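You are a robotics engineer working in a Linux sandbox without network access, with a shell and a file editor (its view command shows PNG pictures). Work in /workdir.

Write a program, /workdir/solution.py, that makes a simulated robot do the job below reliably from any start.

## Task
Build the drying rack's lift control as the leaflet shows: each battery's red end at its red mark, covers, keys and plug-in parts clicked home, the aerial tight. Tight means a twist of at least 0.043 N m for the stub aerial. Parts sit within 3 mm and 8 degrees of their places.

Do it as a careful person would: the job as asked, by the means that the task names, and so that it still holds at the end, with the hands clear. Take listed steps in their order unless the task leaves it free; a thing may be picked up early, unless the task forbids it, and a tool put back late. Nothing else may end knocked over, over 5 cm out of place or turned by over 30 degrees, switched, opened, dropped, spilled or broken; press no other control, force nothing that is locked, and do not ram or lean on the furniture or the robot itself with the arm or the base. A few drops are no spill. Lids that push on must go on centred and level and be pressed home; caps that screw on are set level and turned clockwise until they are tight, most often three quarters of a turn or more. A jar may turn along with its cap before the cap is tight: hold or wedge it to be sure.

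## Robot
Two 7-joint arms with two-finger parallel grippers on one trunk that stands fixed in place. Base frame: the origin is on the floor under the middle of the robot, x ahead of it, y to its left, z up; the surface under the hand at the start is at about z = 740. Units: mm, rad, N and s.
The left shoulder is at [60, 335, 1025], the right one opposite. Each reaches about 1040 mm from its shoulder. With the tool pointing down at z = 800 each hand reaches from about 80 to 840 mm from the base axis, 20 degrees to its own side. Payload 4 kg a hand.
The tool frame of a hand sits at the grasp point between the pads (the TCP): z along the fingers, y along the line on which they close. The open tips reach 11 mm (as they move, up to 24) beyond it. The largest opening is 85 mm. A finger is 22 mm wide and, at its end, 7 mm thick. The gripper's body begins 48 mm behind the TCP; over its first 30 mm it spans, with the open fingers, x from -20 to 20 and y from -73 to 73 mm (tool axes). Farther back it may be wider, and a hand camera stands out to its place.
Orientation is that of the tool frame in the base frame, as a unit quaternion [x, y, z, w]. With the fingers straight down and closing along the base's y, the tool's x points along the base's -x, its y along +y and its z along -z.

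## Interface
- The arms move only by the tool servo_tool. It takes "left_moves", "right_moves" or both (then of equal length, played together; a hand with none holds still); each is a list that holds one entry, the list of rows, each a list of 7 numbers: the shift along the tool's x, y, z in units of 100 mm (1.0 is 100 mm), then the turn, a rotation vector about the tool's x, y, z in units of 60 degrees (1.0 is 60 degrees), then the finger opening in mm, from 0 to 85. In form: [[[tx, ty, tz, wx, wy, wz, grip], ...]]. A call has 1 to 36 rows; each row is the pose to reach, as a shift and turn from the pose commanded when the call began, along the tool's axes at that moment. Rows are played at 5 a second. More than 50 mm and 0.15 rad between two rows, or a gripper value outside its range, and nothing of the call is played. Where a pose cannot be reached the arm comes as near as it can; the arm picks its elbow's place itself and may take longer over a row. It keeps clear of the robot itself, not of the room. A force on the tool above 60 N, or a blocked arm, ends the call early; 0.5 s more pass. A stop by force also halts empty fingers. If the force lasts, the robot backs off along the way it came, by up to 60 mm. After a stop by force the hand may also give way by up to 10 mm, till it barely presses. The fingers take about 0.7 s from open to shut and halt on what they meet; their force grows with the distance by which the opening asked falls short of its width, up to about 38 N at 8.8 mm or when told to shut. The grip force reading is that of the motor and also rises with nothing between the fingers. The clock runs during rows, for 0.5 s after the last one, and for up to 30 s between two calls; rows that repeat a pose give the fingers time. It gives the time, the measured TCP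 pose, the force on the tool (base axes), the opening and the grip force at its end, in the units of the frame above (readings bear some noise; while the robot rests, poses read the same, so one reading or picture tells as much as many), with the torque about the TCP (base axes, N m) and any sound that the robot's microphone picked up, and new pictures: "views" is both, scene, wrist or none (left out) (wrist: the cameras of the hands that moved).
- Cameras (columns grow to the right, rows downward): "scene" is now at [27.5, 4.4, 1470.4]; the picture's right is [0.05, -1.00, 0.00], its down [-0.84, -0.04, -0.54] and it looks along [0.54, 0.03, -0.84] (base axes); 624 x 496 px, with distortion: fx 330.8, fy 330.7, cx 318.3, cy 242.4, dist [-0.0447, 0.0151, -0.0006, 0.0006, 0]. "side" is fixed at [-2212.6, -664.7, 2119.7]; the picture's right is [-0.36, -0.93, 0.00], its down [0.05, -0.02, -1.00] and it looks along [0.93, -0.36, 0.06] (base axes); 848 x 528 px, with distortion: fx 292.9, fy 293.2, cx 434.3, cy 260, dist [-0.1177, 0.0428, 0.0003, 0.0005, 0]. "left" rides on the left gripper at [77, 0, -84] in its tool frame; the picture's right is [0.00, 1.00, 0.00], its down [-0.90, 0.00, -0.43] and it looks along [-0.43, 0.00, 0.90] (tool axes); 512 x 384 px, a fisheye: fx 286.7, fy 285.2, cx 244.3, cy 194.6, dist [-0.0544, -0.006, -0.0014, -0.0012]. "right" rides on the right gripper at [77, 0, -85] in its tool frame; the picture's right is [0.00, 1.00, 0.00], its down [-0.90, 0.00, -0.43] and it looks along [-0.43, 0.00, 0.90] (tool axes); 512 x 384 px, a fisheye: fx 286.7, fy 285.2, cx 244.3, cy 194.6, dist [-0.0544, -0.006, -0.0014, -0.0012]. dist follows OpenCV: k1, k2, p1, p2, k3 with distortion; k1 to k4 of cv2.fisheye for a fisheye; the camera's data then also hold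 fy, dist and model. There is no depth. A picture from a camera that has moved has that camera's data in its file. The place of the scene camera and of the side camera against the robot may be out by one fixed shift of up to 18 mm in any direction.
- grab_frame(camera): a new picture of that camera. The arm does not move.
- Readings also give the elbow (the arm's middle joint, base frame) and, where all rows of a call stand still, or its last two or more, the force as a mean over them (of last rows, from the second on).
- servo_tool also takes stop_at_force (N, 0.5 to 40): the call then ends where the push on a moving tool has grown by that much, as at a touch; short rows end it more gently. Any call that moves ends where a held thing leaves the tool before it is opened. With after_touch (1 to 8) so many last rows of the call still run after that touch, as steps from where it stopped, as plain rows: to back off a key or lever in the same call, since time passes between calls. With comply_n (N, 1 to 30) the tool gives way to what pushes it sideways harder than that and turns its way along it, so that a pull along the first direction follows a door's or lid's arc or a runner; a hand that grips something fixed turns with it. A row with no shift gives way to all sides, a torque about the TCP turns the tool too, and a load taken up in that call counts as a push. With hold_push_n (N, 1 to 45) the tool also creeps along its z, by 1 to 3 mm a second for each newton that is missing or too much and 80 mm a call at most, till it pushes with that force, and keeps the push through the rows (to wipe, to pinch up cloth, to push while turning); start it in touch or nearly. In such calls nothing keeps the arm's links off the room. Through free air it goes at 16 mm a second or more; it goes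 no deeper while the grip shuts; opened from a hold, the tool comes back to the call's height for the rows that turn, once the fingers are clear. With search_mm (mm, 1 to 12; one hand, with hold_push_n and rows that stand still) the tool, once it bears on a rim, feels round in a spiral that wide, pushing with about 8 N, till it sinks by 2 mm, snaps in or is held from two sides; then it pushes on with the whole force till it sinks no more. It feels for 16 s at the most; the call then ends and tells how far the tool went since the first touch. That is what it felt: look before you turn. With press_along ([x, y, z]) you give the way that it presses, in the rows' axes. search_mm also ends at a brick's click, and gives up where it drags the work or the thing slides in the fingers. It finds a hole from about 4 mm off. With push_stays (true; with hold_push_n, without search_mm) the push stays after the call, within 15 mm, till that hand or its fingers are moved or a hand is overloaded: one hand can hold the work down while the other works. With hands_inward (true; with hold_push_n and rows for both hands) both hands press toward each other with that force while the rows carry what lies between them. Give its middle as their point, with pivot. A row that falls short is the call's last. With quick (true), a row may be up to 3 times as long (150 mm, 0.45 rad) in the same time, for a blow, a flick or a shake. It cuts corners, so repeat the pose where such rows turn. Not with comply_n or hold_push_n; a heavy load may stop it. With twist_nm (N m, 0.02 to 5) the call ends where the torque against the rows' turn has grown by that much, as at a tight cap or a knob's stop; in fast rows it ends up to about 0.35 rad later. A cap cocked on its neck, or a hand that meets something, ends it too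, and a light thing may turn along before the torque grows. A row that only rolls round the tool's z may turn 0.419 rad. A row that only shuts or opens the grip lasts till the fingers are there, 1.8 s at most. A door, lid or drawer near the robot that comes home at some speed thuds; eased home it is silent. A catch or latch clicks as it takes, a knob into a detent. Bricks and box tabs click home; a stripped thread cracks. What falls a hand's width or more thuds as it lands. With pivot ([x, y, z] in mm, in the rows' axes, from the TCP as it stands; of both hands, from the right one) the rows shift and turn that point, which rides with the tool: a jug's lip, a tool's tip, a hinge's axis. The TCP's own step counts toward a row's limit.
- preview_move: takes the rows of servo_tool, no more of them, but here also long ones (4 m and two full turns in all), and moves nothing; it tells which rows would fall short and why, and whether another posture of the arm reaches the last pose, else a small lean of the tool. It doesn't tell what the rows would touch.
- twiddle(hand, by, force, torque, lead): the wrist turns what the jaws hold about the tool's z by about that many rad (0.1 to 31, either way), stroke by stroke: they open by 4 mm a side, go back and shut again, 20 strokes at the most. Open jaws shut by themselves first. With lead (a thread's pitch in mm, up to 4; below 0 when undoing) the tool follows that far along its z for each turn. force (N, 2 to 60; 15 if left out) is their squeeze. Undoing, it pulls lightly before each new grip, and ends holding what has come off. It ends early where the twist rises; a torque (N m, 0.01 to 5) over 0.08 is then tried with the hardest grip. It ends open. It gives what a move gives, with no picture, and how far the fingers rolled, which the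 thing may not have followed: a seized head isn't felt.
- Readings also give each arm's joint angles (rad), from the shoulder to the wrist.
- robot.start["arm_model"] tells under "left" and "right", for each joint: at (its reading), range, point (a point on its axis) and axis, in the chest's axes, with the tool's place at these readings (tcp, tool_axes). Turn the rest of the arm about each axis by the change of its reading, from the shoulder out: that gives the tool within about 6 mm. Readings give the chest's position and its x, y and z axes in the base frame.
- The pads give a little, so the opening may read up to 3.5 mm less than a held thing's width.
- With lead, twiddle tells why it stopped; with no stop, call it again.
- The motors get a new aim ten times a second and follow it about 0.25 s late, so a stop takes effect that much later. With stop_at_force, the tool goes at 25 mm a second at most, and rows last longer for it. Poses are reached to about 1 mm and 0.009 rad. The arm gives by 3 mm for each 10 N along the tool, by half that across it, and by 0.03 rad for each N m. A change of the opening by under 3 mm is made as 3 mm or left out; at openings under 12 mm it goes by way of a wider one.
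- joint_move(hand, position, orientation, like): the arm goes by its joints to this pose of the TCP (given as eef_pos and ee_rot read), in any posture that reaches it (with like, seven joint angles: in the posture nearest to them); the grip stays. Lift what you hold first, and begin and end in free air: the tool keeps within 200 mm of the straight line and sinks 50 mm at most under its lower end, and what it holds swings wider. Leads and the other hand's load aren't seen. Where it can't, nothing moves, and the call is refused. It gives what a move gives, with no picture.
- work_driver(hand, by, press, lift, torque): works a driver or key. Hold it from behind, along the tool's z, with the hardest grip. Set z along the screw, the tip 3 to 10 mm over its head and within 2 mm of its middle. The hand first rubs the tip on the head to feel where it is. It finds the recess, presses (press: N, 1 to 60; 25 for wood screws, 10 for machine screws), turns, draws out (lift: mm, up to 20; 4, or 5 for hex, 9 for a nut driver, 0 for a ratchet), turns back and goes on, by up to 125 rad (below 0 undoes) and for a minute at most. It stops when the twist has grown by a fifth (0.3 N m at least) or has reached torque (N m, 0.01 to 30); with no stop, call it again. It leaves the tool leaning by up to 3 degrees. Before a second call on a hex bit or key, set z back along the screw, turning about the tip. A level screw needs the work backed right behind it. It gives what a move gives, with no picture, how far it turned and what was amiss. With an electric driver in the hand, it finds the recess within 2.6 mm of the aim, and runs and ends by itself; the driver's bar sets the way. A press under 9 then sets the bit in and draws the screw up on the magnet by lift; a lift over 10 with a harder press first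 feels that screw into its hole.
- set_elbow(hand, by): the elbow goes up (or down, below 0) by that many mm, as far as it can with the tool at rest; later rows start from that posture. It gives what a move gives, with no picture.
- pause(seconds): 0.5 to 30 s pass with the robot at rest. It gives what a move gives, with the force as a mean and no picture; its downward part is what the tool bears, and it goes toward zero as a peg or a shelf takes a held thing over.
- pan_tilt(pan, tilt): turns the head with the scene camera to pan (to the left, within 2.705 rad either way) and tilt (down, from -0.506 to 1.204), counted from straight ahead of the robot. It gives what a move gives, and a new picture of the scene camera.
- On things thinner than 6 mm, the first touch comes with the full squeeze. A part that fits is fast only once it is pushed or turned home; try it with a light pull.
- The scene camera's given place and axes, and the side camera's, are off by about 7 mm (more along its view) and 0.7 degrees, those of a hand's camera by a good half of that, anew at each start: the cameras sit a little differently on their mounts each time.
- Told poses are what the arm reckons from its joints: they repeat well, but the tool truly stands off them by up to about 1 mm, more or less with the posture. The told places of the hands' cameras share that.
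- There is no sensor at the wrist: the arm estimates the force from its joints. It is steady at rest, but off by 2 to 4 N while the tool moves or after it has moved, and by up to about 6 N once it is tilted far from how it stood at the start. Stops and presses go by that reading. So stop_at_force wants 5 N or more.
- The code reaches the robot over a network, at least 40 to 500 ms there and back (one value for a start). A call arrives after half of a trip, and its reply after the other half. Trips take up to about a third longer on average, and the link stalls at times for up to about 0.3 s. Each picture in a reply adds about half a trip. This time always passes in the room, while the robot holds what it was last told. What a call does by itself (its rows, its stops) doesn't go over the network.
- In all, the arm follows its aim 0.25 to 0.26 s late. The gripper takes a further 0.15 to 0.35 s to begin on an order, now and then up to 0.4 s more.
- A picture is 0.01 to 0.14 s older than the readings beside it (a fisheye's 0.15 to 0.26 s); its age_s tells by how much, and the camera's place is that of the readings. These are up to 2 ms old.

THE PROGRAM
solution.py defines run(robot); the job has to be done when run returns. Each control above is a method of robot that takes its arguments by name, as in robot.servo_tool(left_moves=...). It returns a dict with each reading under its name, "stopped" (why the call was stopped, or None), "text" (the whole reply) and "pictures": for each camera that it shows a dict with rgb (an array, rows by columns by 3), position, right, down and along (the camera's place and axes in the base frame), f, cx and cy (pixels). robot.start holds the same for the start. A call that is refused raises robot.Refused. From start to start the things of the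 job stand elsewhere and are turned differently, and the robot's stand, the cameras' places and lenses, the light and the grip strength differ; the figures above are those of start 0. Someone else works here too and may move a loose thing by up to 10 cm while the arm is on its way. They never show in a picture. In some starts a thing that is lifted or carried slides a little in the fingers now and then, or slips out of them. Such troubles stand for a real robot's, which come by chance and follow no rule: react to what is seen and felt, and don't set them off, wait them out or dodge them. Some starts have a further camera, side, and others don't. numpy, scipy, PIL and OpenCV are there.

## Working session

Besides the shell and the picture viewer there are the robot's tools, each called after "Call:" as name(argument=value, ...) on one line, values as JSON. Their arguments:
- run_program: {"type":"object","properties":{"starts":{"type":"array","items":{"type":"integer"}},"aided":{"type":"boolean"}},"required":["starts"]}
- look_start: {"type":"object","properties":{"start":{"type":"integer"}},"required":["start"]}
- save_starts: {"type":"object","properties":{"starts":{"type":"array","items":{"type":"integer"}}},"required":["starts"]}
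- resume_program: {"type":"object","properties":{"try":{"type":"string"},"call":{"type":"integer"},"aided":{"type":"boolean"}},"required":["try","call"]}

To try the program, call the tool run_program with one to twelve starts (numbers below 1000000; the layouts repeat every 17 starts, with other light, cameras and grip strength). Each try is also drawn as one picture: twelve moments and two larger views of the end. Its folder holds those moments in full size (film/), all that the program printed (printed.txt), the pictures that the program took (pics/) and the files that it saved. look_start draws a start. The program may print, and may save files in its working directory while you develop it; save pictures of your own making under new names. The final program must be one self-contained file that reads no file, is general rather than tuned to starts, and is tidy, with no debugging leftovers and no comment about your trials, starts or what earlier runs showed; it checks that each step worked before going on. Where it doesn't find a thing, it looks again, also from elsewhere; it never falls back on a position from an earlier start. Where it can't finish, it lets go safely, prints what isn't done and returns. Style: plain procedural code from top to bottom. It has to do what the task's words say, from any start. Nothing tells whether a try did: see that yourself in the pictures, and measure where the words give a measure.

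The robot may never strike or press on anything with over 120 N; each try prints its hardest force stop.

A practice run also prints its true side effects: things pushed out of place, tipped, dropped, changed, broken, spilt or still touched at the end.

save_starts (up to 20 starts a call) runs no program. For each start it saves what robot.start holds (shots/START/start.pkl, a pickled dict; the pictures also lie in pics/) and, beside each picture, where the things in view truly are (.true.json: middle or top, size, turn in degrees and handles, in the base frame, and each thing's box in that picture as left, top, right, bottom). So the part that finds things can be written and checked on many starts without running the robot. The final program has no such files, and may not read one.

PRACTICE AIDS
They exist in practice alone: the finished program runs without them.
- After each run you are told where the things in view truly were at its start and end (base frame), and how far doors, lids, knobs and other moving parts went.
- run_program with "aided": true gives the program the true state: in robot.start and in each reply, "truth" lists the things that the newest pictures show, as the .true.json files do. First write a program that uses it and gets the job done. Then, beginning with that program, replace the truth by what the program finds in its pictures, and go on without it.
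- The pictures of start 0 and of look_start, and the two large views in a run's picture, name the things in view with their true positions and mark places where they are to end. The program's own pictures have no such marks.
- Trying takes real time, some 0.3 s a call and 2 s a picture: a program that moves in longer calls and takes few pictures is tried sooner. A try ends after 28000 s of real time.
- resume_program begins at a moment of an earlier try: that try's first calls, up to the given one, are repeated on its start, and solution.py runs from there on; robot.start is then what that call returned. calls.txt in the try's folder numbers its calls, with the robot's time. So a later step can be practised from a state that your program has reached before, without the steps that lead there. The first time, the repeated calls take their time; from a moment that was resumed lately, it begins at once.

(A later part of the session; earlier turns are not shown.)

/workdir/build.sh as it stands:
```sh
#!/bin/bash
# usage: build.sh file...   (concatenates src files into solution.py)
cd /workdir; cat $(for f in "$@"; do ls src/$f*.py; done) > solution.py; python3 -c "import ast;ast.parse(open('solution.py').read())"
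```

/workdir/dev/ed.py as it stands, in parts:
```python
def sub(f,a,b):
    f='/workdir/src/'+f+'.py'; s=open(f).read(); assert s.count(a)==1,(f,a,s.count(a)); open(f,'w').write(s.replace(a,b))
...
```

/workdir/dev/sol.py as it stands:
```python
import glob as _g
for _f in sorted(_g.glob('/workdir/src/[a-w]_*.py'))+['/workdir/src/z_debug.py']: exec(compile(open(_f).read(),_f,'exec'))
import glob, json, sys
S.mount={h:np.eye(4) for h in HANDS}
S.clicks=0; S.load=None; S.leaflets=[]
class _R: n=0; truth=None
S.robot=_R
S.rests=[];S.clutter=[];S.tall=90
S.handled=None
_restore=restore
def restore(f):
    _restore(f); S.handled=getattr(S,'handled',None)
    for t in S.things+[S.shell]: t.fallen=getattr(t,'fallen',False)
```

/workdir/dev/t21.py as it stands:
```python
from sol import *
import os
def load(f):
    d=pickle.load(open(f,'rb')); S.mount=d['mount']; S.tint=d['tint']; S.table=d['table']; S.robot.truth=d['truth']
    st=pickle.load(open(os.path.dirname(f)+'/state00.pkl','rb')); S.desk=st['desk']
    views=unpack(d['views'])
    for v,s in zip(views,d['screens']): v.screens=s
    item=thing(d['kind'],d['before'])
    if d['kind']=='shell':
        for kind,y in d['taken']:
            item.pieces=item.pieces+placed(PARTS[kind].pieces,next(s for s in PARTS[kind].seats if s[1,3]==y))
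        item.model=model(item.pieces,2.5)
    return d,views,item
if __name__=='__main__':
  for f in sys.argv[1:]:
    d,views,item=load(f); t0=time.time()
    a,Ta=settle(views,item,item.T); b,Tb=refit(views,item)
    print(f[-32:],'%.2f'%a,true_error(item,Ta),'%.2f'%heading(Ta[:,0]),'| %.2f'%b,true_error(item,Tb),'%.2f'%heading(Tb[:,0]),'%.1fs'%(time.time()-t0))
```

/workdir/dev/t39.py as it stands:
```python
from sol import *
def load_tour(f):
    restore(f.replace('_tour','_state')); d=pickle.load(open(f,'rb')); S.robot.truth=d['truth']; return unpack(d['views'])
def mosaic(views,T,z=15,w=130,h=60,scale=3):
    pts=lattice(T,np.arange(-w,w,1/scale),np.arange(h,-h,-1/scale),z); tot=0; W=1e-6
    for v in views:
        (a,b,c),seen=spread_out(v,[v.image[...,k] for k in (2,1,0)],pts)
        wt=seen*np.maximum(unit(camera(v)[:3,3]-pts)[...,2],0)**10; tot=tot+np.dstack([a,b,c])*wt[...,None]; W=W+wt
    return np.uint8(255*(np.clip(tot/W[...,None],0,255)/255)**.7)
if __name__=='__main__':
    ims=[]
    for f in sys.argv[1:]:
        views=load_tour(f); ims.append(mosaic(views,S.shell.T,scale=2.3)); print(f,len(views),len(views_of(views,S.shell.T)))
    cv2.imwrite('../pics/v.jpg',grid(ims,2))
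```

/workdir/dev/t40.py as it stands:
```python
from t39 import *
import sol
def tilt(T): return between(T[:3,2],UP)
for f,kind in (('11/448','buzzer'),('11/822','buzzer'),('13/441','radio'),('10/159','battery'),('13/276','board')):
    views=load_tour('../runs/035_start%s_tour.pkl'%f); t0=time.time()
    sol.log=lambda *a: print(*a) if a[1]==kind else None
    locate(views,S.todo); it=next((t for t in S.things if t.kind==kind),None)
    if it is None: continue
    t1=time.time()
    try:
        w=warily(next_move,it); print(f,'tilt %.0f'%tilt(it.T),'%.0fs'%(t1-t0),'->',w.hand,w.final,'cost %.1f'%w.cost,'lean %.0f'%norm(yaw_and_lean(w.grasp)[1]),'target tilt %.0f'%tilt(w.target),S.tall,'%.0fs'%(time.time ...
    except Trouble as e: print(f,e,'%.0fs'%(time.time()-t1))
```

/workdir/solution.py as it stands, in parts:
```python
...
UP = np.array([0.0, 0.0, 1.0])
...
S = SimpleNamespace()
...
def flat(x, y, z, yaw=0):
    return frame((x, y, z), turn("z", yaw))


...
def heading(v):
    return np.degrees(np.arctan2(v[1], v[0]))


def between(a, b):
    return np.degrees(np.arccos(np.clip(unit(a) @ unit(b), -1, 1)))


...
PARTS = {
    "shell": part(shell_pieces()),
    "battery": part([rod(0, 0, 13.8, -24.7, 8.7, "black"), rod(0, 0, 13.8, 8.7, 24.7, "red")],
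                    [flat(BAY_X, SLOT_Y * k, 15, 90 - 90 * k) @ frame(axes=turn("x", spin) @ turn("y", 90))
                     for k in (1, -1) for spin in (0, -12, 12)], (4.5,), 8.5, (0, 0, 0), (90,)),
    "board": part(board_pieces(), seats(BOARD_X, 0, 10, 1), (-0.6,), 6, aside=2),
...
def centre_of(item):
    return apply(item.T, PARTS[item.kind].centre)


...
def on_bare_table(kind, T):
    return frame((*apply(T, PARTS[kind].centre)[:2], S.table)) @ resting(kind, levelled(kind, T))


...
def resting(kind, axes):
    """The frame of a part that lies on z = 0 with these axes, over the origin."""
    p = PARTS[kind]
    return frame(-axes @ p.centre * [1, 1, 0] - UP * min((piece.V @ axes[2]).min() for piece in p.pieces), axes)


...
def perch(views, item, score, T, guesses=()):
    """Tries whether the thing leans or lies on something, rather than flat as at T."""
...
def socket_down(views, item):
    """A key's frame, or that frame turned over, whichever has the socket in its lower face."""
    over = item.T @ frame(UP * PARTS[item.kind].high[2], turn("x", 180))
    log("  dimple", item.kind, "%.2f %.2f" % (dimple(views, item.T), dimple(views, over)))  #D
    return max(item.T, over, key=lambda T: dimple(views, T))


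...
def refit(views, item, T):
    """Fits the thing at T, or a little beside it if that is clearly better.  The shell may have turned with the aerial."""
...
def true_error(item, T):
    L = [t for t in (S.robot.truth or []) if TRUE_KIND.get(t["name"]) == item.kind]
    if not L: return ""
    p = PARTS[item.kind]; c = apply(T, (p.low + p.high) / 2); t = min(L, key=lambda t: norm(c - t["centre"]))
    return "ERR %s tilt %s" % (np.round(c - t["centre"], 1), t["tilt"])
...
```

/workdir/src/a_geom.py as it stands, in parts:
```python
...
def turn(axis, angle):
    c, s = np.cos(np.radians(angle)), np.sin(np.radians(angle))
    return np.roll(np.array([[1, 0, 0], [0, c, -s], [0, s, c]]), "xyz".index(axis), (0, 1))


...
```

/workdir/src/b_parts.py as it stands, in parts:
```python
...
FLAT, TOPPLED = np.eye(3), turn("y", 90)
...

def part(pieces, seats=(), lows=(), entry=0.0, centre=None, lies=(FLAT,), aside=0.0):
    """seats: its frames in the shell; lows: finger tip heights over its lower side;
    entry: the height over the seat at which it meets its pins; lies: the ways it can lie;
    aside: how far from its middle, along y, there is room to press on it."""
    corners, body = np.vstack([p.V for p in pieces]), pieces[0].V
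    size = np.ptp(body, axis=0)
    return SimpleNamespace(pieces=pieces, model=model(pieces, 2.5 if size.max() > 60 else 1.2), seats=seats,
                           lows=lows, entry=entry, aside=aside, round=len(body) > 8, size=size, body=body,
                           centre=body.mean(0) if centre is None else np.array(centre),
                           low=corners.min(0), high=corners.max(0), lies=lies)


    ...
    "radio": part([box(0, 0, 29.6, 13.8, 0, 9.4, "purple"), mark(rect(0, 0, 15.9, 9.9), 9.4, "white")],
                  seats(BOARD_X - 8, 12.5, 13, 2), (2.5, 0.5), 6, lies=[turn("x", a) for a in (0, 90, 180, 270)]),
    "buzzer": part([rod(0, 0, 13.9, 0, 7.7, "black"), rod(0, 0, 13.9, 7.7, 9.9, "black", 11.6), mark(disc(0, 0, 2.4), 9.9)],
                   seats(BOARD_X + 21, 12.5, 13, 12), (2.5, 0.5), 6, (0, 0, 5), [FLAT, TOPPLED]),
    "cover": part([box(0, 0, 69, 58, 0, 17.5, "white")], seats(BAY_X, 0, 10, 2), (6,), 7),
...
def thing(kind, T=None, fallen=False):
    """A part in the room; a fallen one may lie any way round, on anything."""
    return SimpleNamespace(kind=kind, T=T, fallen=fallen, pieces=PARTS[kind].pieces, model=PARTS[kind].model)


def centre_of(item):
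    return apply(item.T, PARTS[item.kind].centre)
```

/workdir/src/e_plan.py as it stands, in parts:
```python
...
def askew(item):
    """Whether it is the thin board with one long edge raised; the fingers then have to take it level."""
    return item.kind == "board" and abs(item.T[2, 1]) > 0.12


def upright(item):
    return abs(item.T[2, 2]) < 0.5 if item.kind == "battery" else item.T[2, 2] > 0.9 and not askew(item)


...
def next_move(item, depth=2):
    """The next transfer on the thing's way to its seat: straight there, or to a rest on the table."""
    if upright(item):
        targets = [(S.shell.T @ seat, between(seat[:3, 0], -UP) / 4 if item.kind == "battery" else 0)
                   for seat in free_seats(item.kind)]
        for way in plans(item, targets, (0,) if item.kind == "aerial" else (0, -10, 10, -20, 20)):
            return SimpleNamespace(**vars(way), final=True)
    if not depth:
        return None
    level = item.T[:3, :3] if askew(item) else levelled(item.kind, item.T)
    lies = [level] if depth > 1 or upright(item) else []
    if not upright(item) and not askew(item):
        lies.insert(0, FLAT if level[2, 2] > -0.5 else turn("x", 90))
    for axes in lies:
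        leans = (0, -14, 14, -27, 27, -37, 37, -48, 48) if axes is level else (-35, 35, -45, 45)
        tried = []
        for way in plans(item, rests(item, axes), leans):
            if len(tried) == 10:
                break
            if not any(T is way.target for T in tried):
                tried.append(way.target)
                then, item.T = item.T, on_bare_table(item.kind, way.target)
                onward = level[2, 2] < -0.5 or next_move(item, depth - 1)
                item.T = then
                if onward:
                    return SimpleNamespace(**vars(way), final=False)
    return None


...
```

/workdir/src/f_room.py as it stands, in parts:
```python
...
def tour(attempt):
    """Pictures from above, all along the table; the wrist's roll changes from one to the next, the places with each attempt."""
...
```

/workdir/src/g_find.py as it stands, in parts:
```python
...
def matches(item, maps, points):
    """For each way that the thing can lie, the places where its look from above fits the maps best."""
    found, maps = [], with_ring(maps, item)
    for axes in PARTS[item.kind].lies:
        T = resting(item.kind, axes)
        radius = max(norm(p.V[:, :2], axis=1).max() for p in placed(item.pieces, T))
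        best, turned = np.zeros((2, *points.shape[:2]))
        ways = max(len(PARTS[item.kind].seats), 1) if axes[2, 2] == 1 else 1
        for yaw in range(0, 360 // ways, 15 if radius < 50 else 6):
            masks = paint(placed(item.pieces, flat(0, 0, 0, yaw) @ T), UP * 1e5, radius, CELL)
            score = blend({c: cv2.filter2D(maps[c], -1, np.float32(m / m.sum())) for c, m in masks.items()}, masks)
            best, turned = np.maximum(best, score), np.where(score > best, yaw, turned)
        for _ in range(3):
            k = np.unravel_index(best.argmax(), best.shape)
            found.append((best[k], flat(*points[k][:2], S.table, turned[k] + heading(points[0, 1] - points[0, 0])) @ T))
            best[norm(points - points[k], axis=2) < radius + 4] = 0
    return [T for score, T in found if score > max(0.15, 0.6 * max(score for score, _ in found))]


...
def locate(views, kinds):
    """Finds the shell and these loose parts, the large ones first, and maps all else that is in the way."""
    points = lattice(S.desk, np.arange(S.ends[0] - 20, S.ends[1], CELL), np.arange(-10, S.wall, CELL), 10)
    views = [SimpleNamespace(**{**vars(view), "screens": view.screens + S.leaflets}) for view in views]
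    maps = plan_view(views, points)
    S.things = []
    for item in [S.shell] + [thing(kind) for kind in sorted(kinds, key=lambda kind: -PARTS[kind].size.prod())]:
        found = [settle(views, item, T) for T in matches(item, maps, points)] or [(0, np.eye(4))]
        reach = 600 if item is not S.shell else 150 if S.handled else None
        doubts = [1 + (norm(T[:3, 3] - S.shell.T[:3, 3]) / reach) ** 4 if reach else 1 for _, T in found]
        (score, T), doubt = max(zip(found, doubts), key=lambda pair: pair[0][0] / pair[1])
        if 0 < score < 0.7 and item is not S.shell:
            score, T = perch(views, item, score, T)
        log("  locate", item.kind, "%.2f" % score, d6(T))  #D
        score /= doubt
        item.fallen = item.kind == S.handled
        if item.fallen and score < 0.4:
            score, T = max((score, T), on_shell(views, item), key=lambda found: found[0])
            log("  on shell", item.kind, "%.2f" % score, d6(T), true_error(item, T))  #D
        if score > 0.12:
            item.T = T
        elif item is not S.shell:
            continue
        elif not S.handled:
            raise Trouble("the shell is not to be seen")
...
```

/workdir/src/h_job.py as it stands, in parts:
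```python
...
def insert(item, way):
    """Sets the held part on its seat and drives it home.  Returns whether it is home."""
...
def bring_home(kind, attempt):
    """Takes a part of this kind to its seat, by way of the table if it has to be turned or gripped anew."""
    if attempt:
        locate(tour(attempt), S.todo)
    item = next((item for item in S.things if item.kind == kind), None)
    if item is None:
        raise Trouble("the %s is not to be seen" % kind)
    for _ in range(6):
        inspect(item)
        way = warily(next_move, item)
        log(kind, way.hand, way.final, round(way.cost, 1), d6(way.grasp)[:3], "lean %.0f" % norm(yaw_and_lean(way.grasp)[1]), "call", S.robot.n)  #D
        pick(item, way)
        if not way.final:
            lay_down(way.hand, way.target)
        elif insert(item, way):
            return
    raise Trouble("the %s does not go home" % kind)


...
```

```bash
cd /workdir/dev; export OMP_NUM_THREADS=1 OPENBLAS_NUM_THREADS=1; cat > t41.py <<'E'
from t21 import *
import sol
for f in sys.argv[1:]:
    d,views,item=load(f); item.T=d['T']; t0=time.time()
    yaw = heading(item.T[:3, 2 if abs(item.T[2, 2]) < 0.7 else 0])
    guesses = [on_bare_table(item.kind, item.T)]+[flat(*centre_of(item)[:2], S.table, yaw + side) @ resting(item.kind, axes) for axes in PARTS[item.kind].lies for side in (0, 90)]
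    r=[refit(views,item,T) for T in guesses]
    score,T=perch(views,item,*max(r,key=lambda f:f[0]),[item.T]); item.T=T
    T=socket_down(views,item)
    print(f[-40:],['%.2f'%s for s,_ in r],'%.2f'%score,'tilt %.0f'%between(T[:3,2],UP),true_error(item,T))
E
python3 t41.py ../runs/0{2,3}[0-4]*/*inspect_buzzer.pkl ../runs/02[5-9]*/*inspect_buzzer.pkl; cd ..; ./build.sh a_ b_ c_ d_ e_ f_ g_ h_ z_; wc solution.py
```

```text
 1642 11009 78634 solution.pyTraceback (most recent call last):
  File "/workdir/dev/t41.py", line 4, in <module>
    d,views,item=load(f); item.T=d['T']; t0=time.time()
                 ~~~~^^^
  File "/workdir/dev/t21.py", line 4, in load
    d=pickle.load(open(f,'rb')); S.mount=d['mount']; S.tint=d['tint']; S.table=d['table']; S.robot.truth=d['truth']
                  ~~~~^^^^^^^^
FileNotFoundError: [Errno 2] No such file or directory: '../runs/02[0-4]*/*inspect_buzzer.pkl'
```

```bash
cd /workdir/dev; export OMP_NUM_THREADS=1 OPENBLAS_NUM_THREADS=1; python3 t41.py $(ls ../runs/*/*inspect_buzzer.pkl | grep -v 035_)
```

```text
Traceback (most recent call last):
  File "/workdir/dev/t41.py", line 7, in <module>
    r=[refit(views,item,T) for T in guesses]
       ~~~~~^^^^^^^^^^^^^^
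  File "/workdir/src/g_find.py", line 338, in refit
    guesses += [T @ flat(0, 0, 0, yaw) for yaw in (4, -4, -8, -12, -16) if item is S.shell and first[0] < 0.3]
                                                                                   ^^^^^^^
AttributeError: 'types.SimpleNamespace' object has no attribute 'shell'
```

```bash
cd /workdir/dev; export OMP_NUM_THREADS=1 OPENBLAS_NUM_THREADS=1; echo "S.shell=thing('shell')" >> sol.py; python3 t41.py $(ls ../runs/*/*inspect_buzzer.pkl | grep -v 035_)
```

```text
  dimple buzzer 0.12 -0.28
./runs/027_start0/209_inspect_buzzer.pkl ['0.65', '0.65', '0.65', '0.27', '0.18'] 0.65 tilt 0 ERR [-0.3 -0.5 -0.5] tilt 0
  dimple buzzer 0.12 -0.32
./runs/028_start0/195_inspect_buzzer.pkl ['0.61', '0.61', '0.61', '0.33', '0.26'] 0.61 tilt 0 ERR [-0.4 -0.4 -0.5] tilt 0
  dimple buzzer 0.12 -0.30
./runs/028_start1/120_inspect_buzzer.pkl ['0.62', '0.62', '0.62', '0.30', '0.22'] 0.62 tilt 0 ERR [ 0.4  0.8 -0.4] tilt 0
  dimple buzzer 0.12 -0.28
./runs/028_start2/311_inspect_buzzer.pkl ['0.46', '0.46', '0.46', '0.36', '0.28'] 0.46 tilt 0 ERR [-0.1  0.  -0.5] tilt 0
  dimple buzzer 0.12 -0.30
./runs/028_start3/149_inspect_buzzer.pkl ['0.26', '0.26', '0.26', '0.19', '0.15'] 0.26 tilt 0 ERR [-0.3  0.2 -0.6] tilt 0
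  dimple buzzer 0.12 -0.29
./runs/029_start1/122_inspect_buzzer.pkl ['0.64', '0.64', '0.64', '0.31', '0.29'] 0.64 tilt 0 ERR [ 0.4  0.8 -0.4] tilt 0
  dimple buzzer 0.12 -0.33
./runs/029_start2/119_inspect_buzzer.pkl ['0.44', '0.44', '0.44', '0.32', '0.22'] 0.44 tilt 0 ERR [-0.2 -0.3 -0.5] tilt 0
  dimple buzzer 0.12 -0.28
./runs/029_start3/203_inspect_buzzer.pkl ['0.42', '0.42', '0.42', '0.32', '0.23'] 0.42 tilt 0 ERR [-0.1  0.1 -0.5] tilt 0
  dimple buzzer 0.12 -0.38
./runs/031_start2/243_inspect_buzzer.pkl ['0.39', '0.39', '0.39', '0.37', '0.27'] 0.39 tilt 0 ERR [ 0.5 -0.7 -0.8] tilt 0
  dimple buzzer 0.12 -0.33
./runs/032_start4/162_inspect_buzzer.pkl ['0.64', '0.64', '0.64', '0.34', '0.32'] 0.64 tilt 0 ERR [-0.1 -0.3 -0.3] tilt 0
  dimple buzzer 0.12 -0.22
./runs/032_start6/291_inspect_buzzer.pkl ['0.49', '0.49', '0.49', '0.24', '0.25'] 0.49 tilt 0 ERR [ 0.9 -0.3 -1.4] tilt 0
  dimple buzzer 0.12 -0.18
./runs/032_start9/115_inspect_buzzer.pkl ['0.40', '0.40', '0.40', '0.16', '0.13'] 0.40 tilt 0 ERR [-0.2  0.1 -0.4] tilt 0
  dimple buzzer 0.12 -0.23
./runs/034_start9/155_inspect_buzzer.pkl ['0.43', '0.43', '0.43', '0.16', '0.12'] 0.43 tilt 0 ERR [ 0.1  0.1 -0.1] tilt 0
```

```bash
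cd /workdir/dev; cat ed.py; python3 - <<'E'
from ed import *
sub('b_parts','''def part(pieces, seats=(), lows=(), entry=0.0, centre=None, lies=(FLAT,), aside=0.0):
    """seats: its frames in the shell; lows: finger tip heights over its lower side;
    entry: the height over the seat at which it meets its pins; lies: the ways it can lie;
    aside: how far from its middle, along y, there is room to press on it."""''','''def part(pieces, seats=(), lows=(), entry=0.0, centre=None, lies=(FLAT,), falls=(), aside=0.0):
    """seats: its frames in the shell; lows: finger tip heights over its lower side;
    entry: the height over the seat at which it meets its pins; lies: the ways it can lie;
    falls: further ways after a fall; aside: how far from its middle, along y, there is room to press on it."""''')
sub('b_parts','high=corners.max(0), lies=lies)','high=corners.max(0), lies=lies, falls=falls)')
sub('b_parts','lies=[turn("x", a) for a in (0, 90, 180, 270)]','falls=[turn("x", a) for a in (90, 180, 270)]')
sub('b_parts','6, (0, 0, 5), [FLAT, TOPPLED])','6, (0, 0, 5), falls=[TOPPLED])')
sub('b_parts','''def centre_of(item):''','''def lies(item):
    return [*PARTS[item.kind].lies, *PARTS[item.kind].falls * item.fallen]


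def centre_of(item):''')
sub('g_find','''    for axes in PARTS[item.kind].lies:
        T = resting''','''    for axes in lies(item):
        T = resting''')
sub('g_find','for axes in PARTS[item.kind].lies for side in (0, 90)]','for axes in lies(item) for side in (0, 90)]')
sub('g_find','''    for item in [S.shell] + [thing(kind) for kind in sorted(kinds, key=lambda kind: -PARTS[kind].size.prod())]:
''','''    kinds = sorted(kinds, key=lambda kind: -PARTS[kind].size.prod())
    for item in [S.shell] + [thing(kind, fallen=kind == S.handled) for kind in kinds]:
''')
sub('g_find','''        item.fallen = item.kind == S.handled
''','')
sub('h_job','''    if attempt:
        locate(tour(attempt), S.todo)
''','''    if attempt:
        S.handled = kind if attempt > 3 else S.handled
        locate(tour(attempt), S.todo)
''')
sub('e_plan','''    lies = [level] if depth > 1 or upright(item) else []
    if not upright(item) and not askew(item):
        lies.insert(0, FLAT if level[2, 2] > -0.5 else turn("x", 90))
    for axes in lies:''','''    wishes = [level] if depth > 1 or upright(item) else []
    if not upright(item) and not askew(item):
        wishes.insert(0, FLAT if level[2, 2] > -0.5 else turn("x", 90))
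    for axes in wishes:''')
E
export OMP_NUM_THREADS=1 OPENBLAS_NUM_THREADS=1; python3 t40.py
```

```text
def sub(f,a,b):
    f='/workdir/src/'+f+'.py'; s=open(f).read(); assert s.count(a)==1,(f,a,s.count(a)); open(f,'w').write(s.replace(a,b))
def fn(f,name,new):
    "replace a whole top-level function"
    import re
    f='/workdir/src/'+f+'.py'; s=open(f).read()
    m=re.search(r'^def %s\(.*?(?=^\S|\Z)'%name,s,re.S|re.M); assert m,name
    body=m.group(0); tail=body[len(body.rstrip('\n')):]
    open(f,'w').write(s[:m.start()]+(new.strip('\n')+tail if new.strip() else '')+s[m.end():])
  locate buzzer 0.37 [595.64 -42.6  740.01  -0.    -0.   -44.33]
  on shell buzzer 0.52 [ 595.37  -43.1   750.04 -147.6    88.59    0.04] ERR [ -5.3  34.5 -46.9] tilt 2
11/448 tilt 172 12s -> left False cost 22.1 lean 8 target tilt 180 90 1s
  locate buzzer 0.47 [ 709.78 -110.78  741.11    3.34  -20.65  -43.15]
11/822 tilt 20 10s -> right True cost 3.5 lean 20 target tilt 0 90 0s
  locate radio 0.03 [ 928.12 -262.6   740.      0.      0.     85.52]
  on shell radio 0.58 [586.18  80.88 760.25 -62.98  78.67 -78.43] ERR [-0.2  0.8  0.2] tilt 90
13/441 tilt 90 11s -> left False cost 10.5 lean 0 target tilt 90 90 1s
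  locate battery 0.13 [1099.83 -491.1   757.89  -59.64   40.9    95.02]
  on shell battery 0.18 [587.51 199.74 757.47  27.54  94.82 -43.92] ERR [-0.5  0.7  0.5] tilt 47
10/159 tilt 95 14s -> left True cost 21.8 lean 5 target tilt 90 90 0s
  locate board 0.04 [ 713.59 -215.13  752.62    7.58   19.06 -112.49]
  on shell board 0.53 [582.75  83.24 752.96   5.32   3.64 -51.77] ERR [-0.1  0.9 -0.8] tilt 6
13/276 tilt 6 17s -> left True cost 15.2 lean 6 target tilt 0 90 0s
```

```bash
cd /workdir/dev; export OMP_NUM_THREADS=1 OPENBLAS_NUM_THREADS=1; timeout 500 python3 t32.py 25 12 31 32 33 21 5
```

```text
Traceback (most recent call last):
  File "/workdir/dev/t32.py", line 20, in <module>
    T('tour',tour)
    ~^^^^^^^^^^^^^
  File "/workdir/dev/t32.py", line 15, in T
    try: f(*a,**k)
         ~^^^^^^^^
TypeError: tour() missing 1 required positional argument: 'attempt'
```

```bash
cd /workdir/dev; export OMP_NUM_THREADS=1 OPENBLAS_NUM_THREADS=1; sed -i "s/T('tour',tour)/T('tour',tour,0)/" t32.py; timeout 500 python3 t32.py 25 12 31 32 33 21 5; cd ..; ./build.sh a_ b_ c_ d_ e_ f_ g_ h_ z_; python3 -m pyflakes solution.py 2>&1 | head
```

```text
8 98 rows 26 15s [(-3.0, 'tour')]
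12 118 rows 25 18s [(-3.0, 'tour')]
14 111 rows 26 19s [(-5.0, 'sight board'), (-3.0, 'tour')]
15 125 rows 25 20s [(-3.0, 'tour'), (-2.2, 'lay battery')]
16 105 rows 25 16s [(-3.0, 'tour')]
4 109 rows 26 17s [(-3.0, 'tour')]
5 105 rows 26 16s [(-3.0, 'tour'), (-3.0, 'tour')]
python3.13: No module named pyflakes
```

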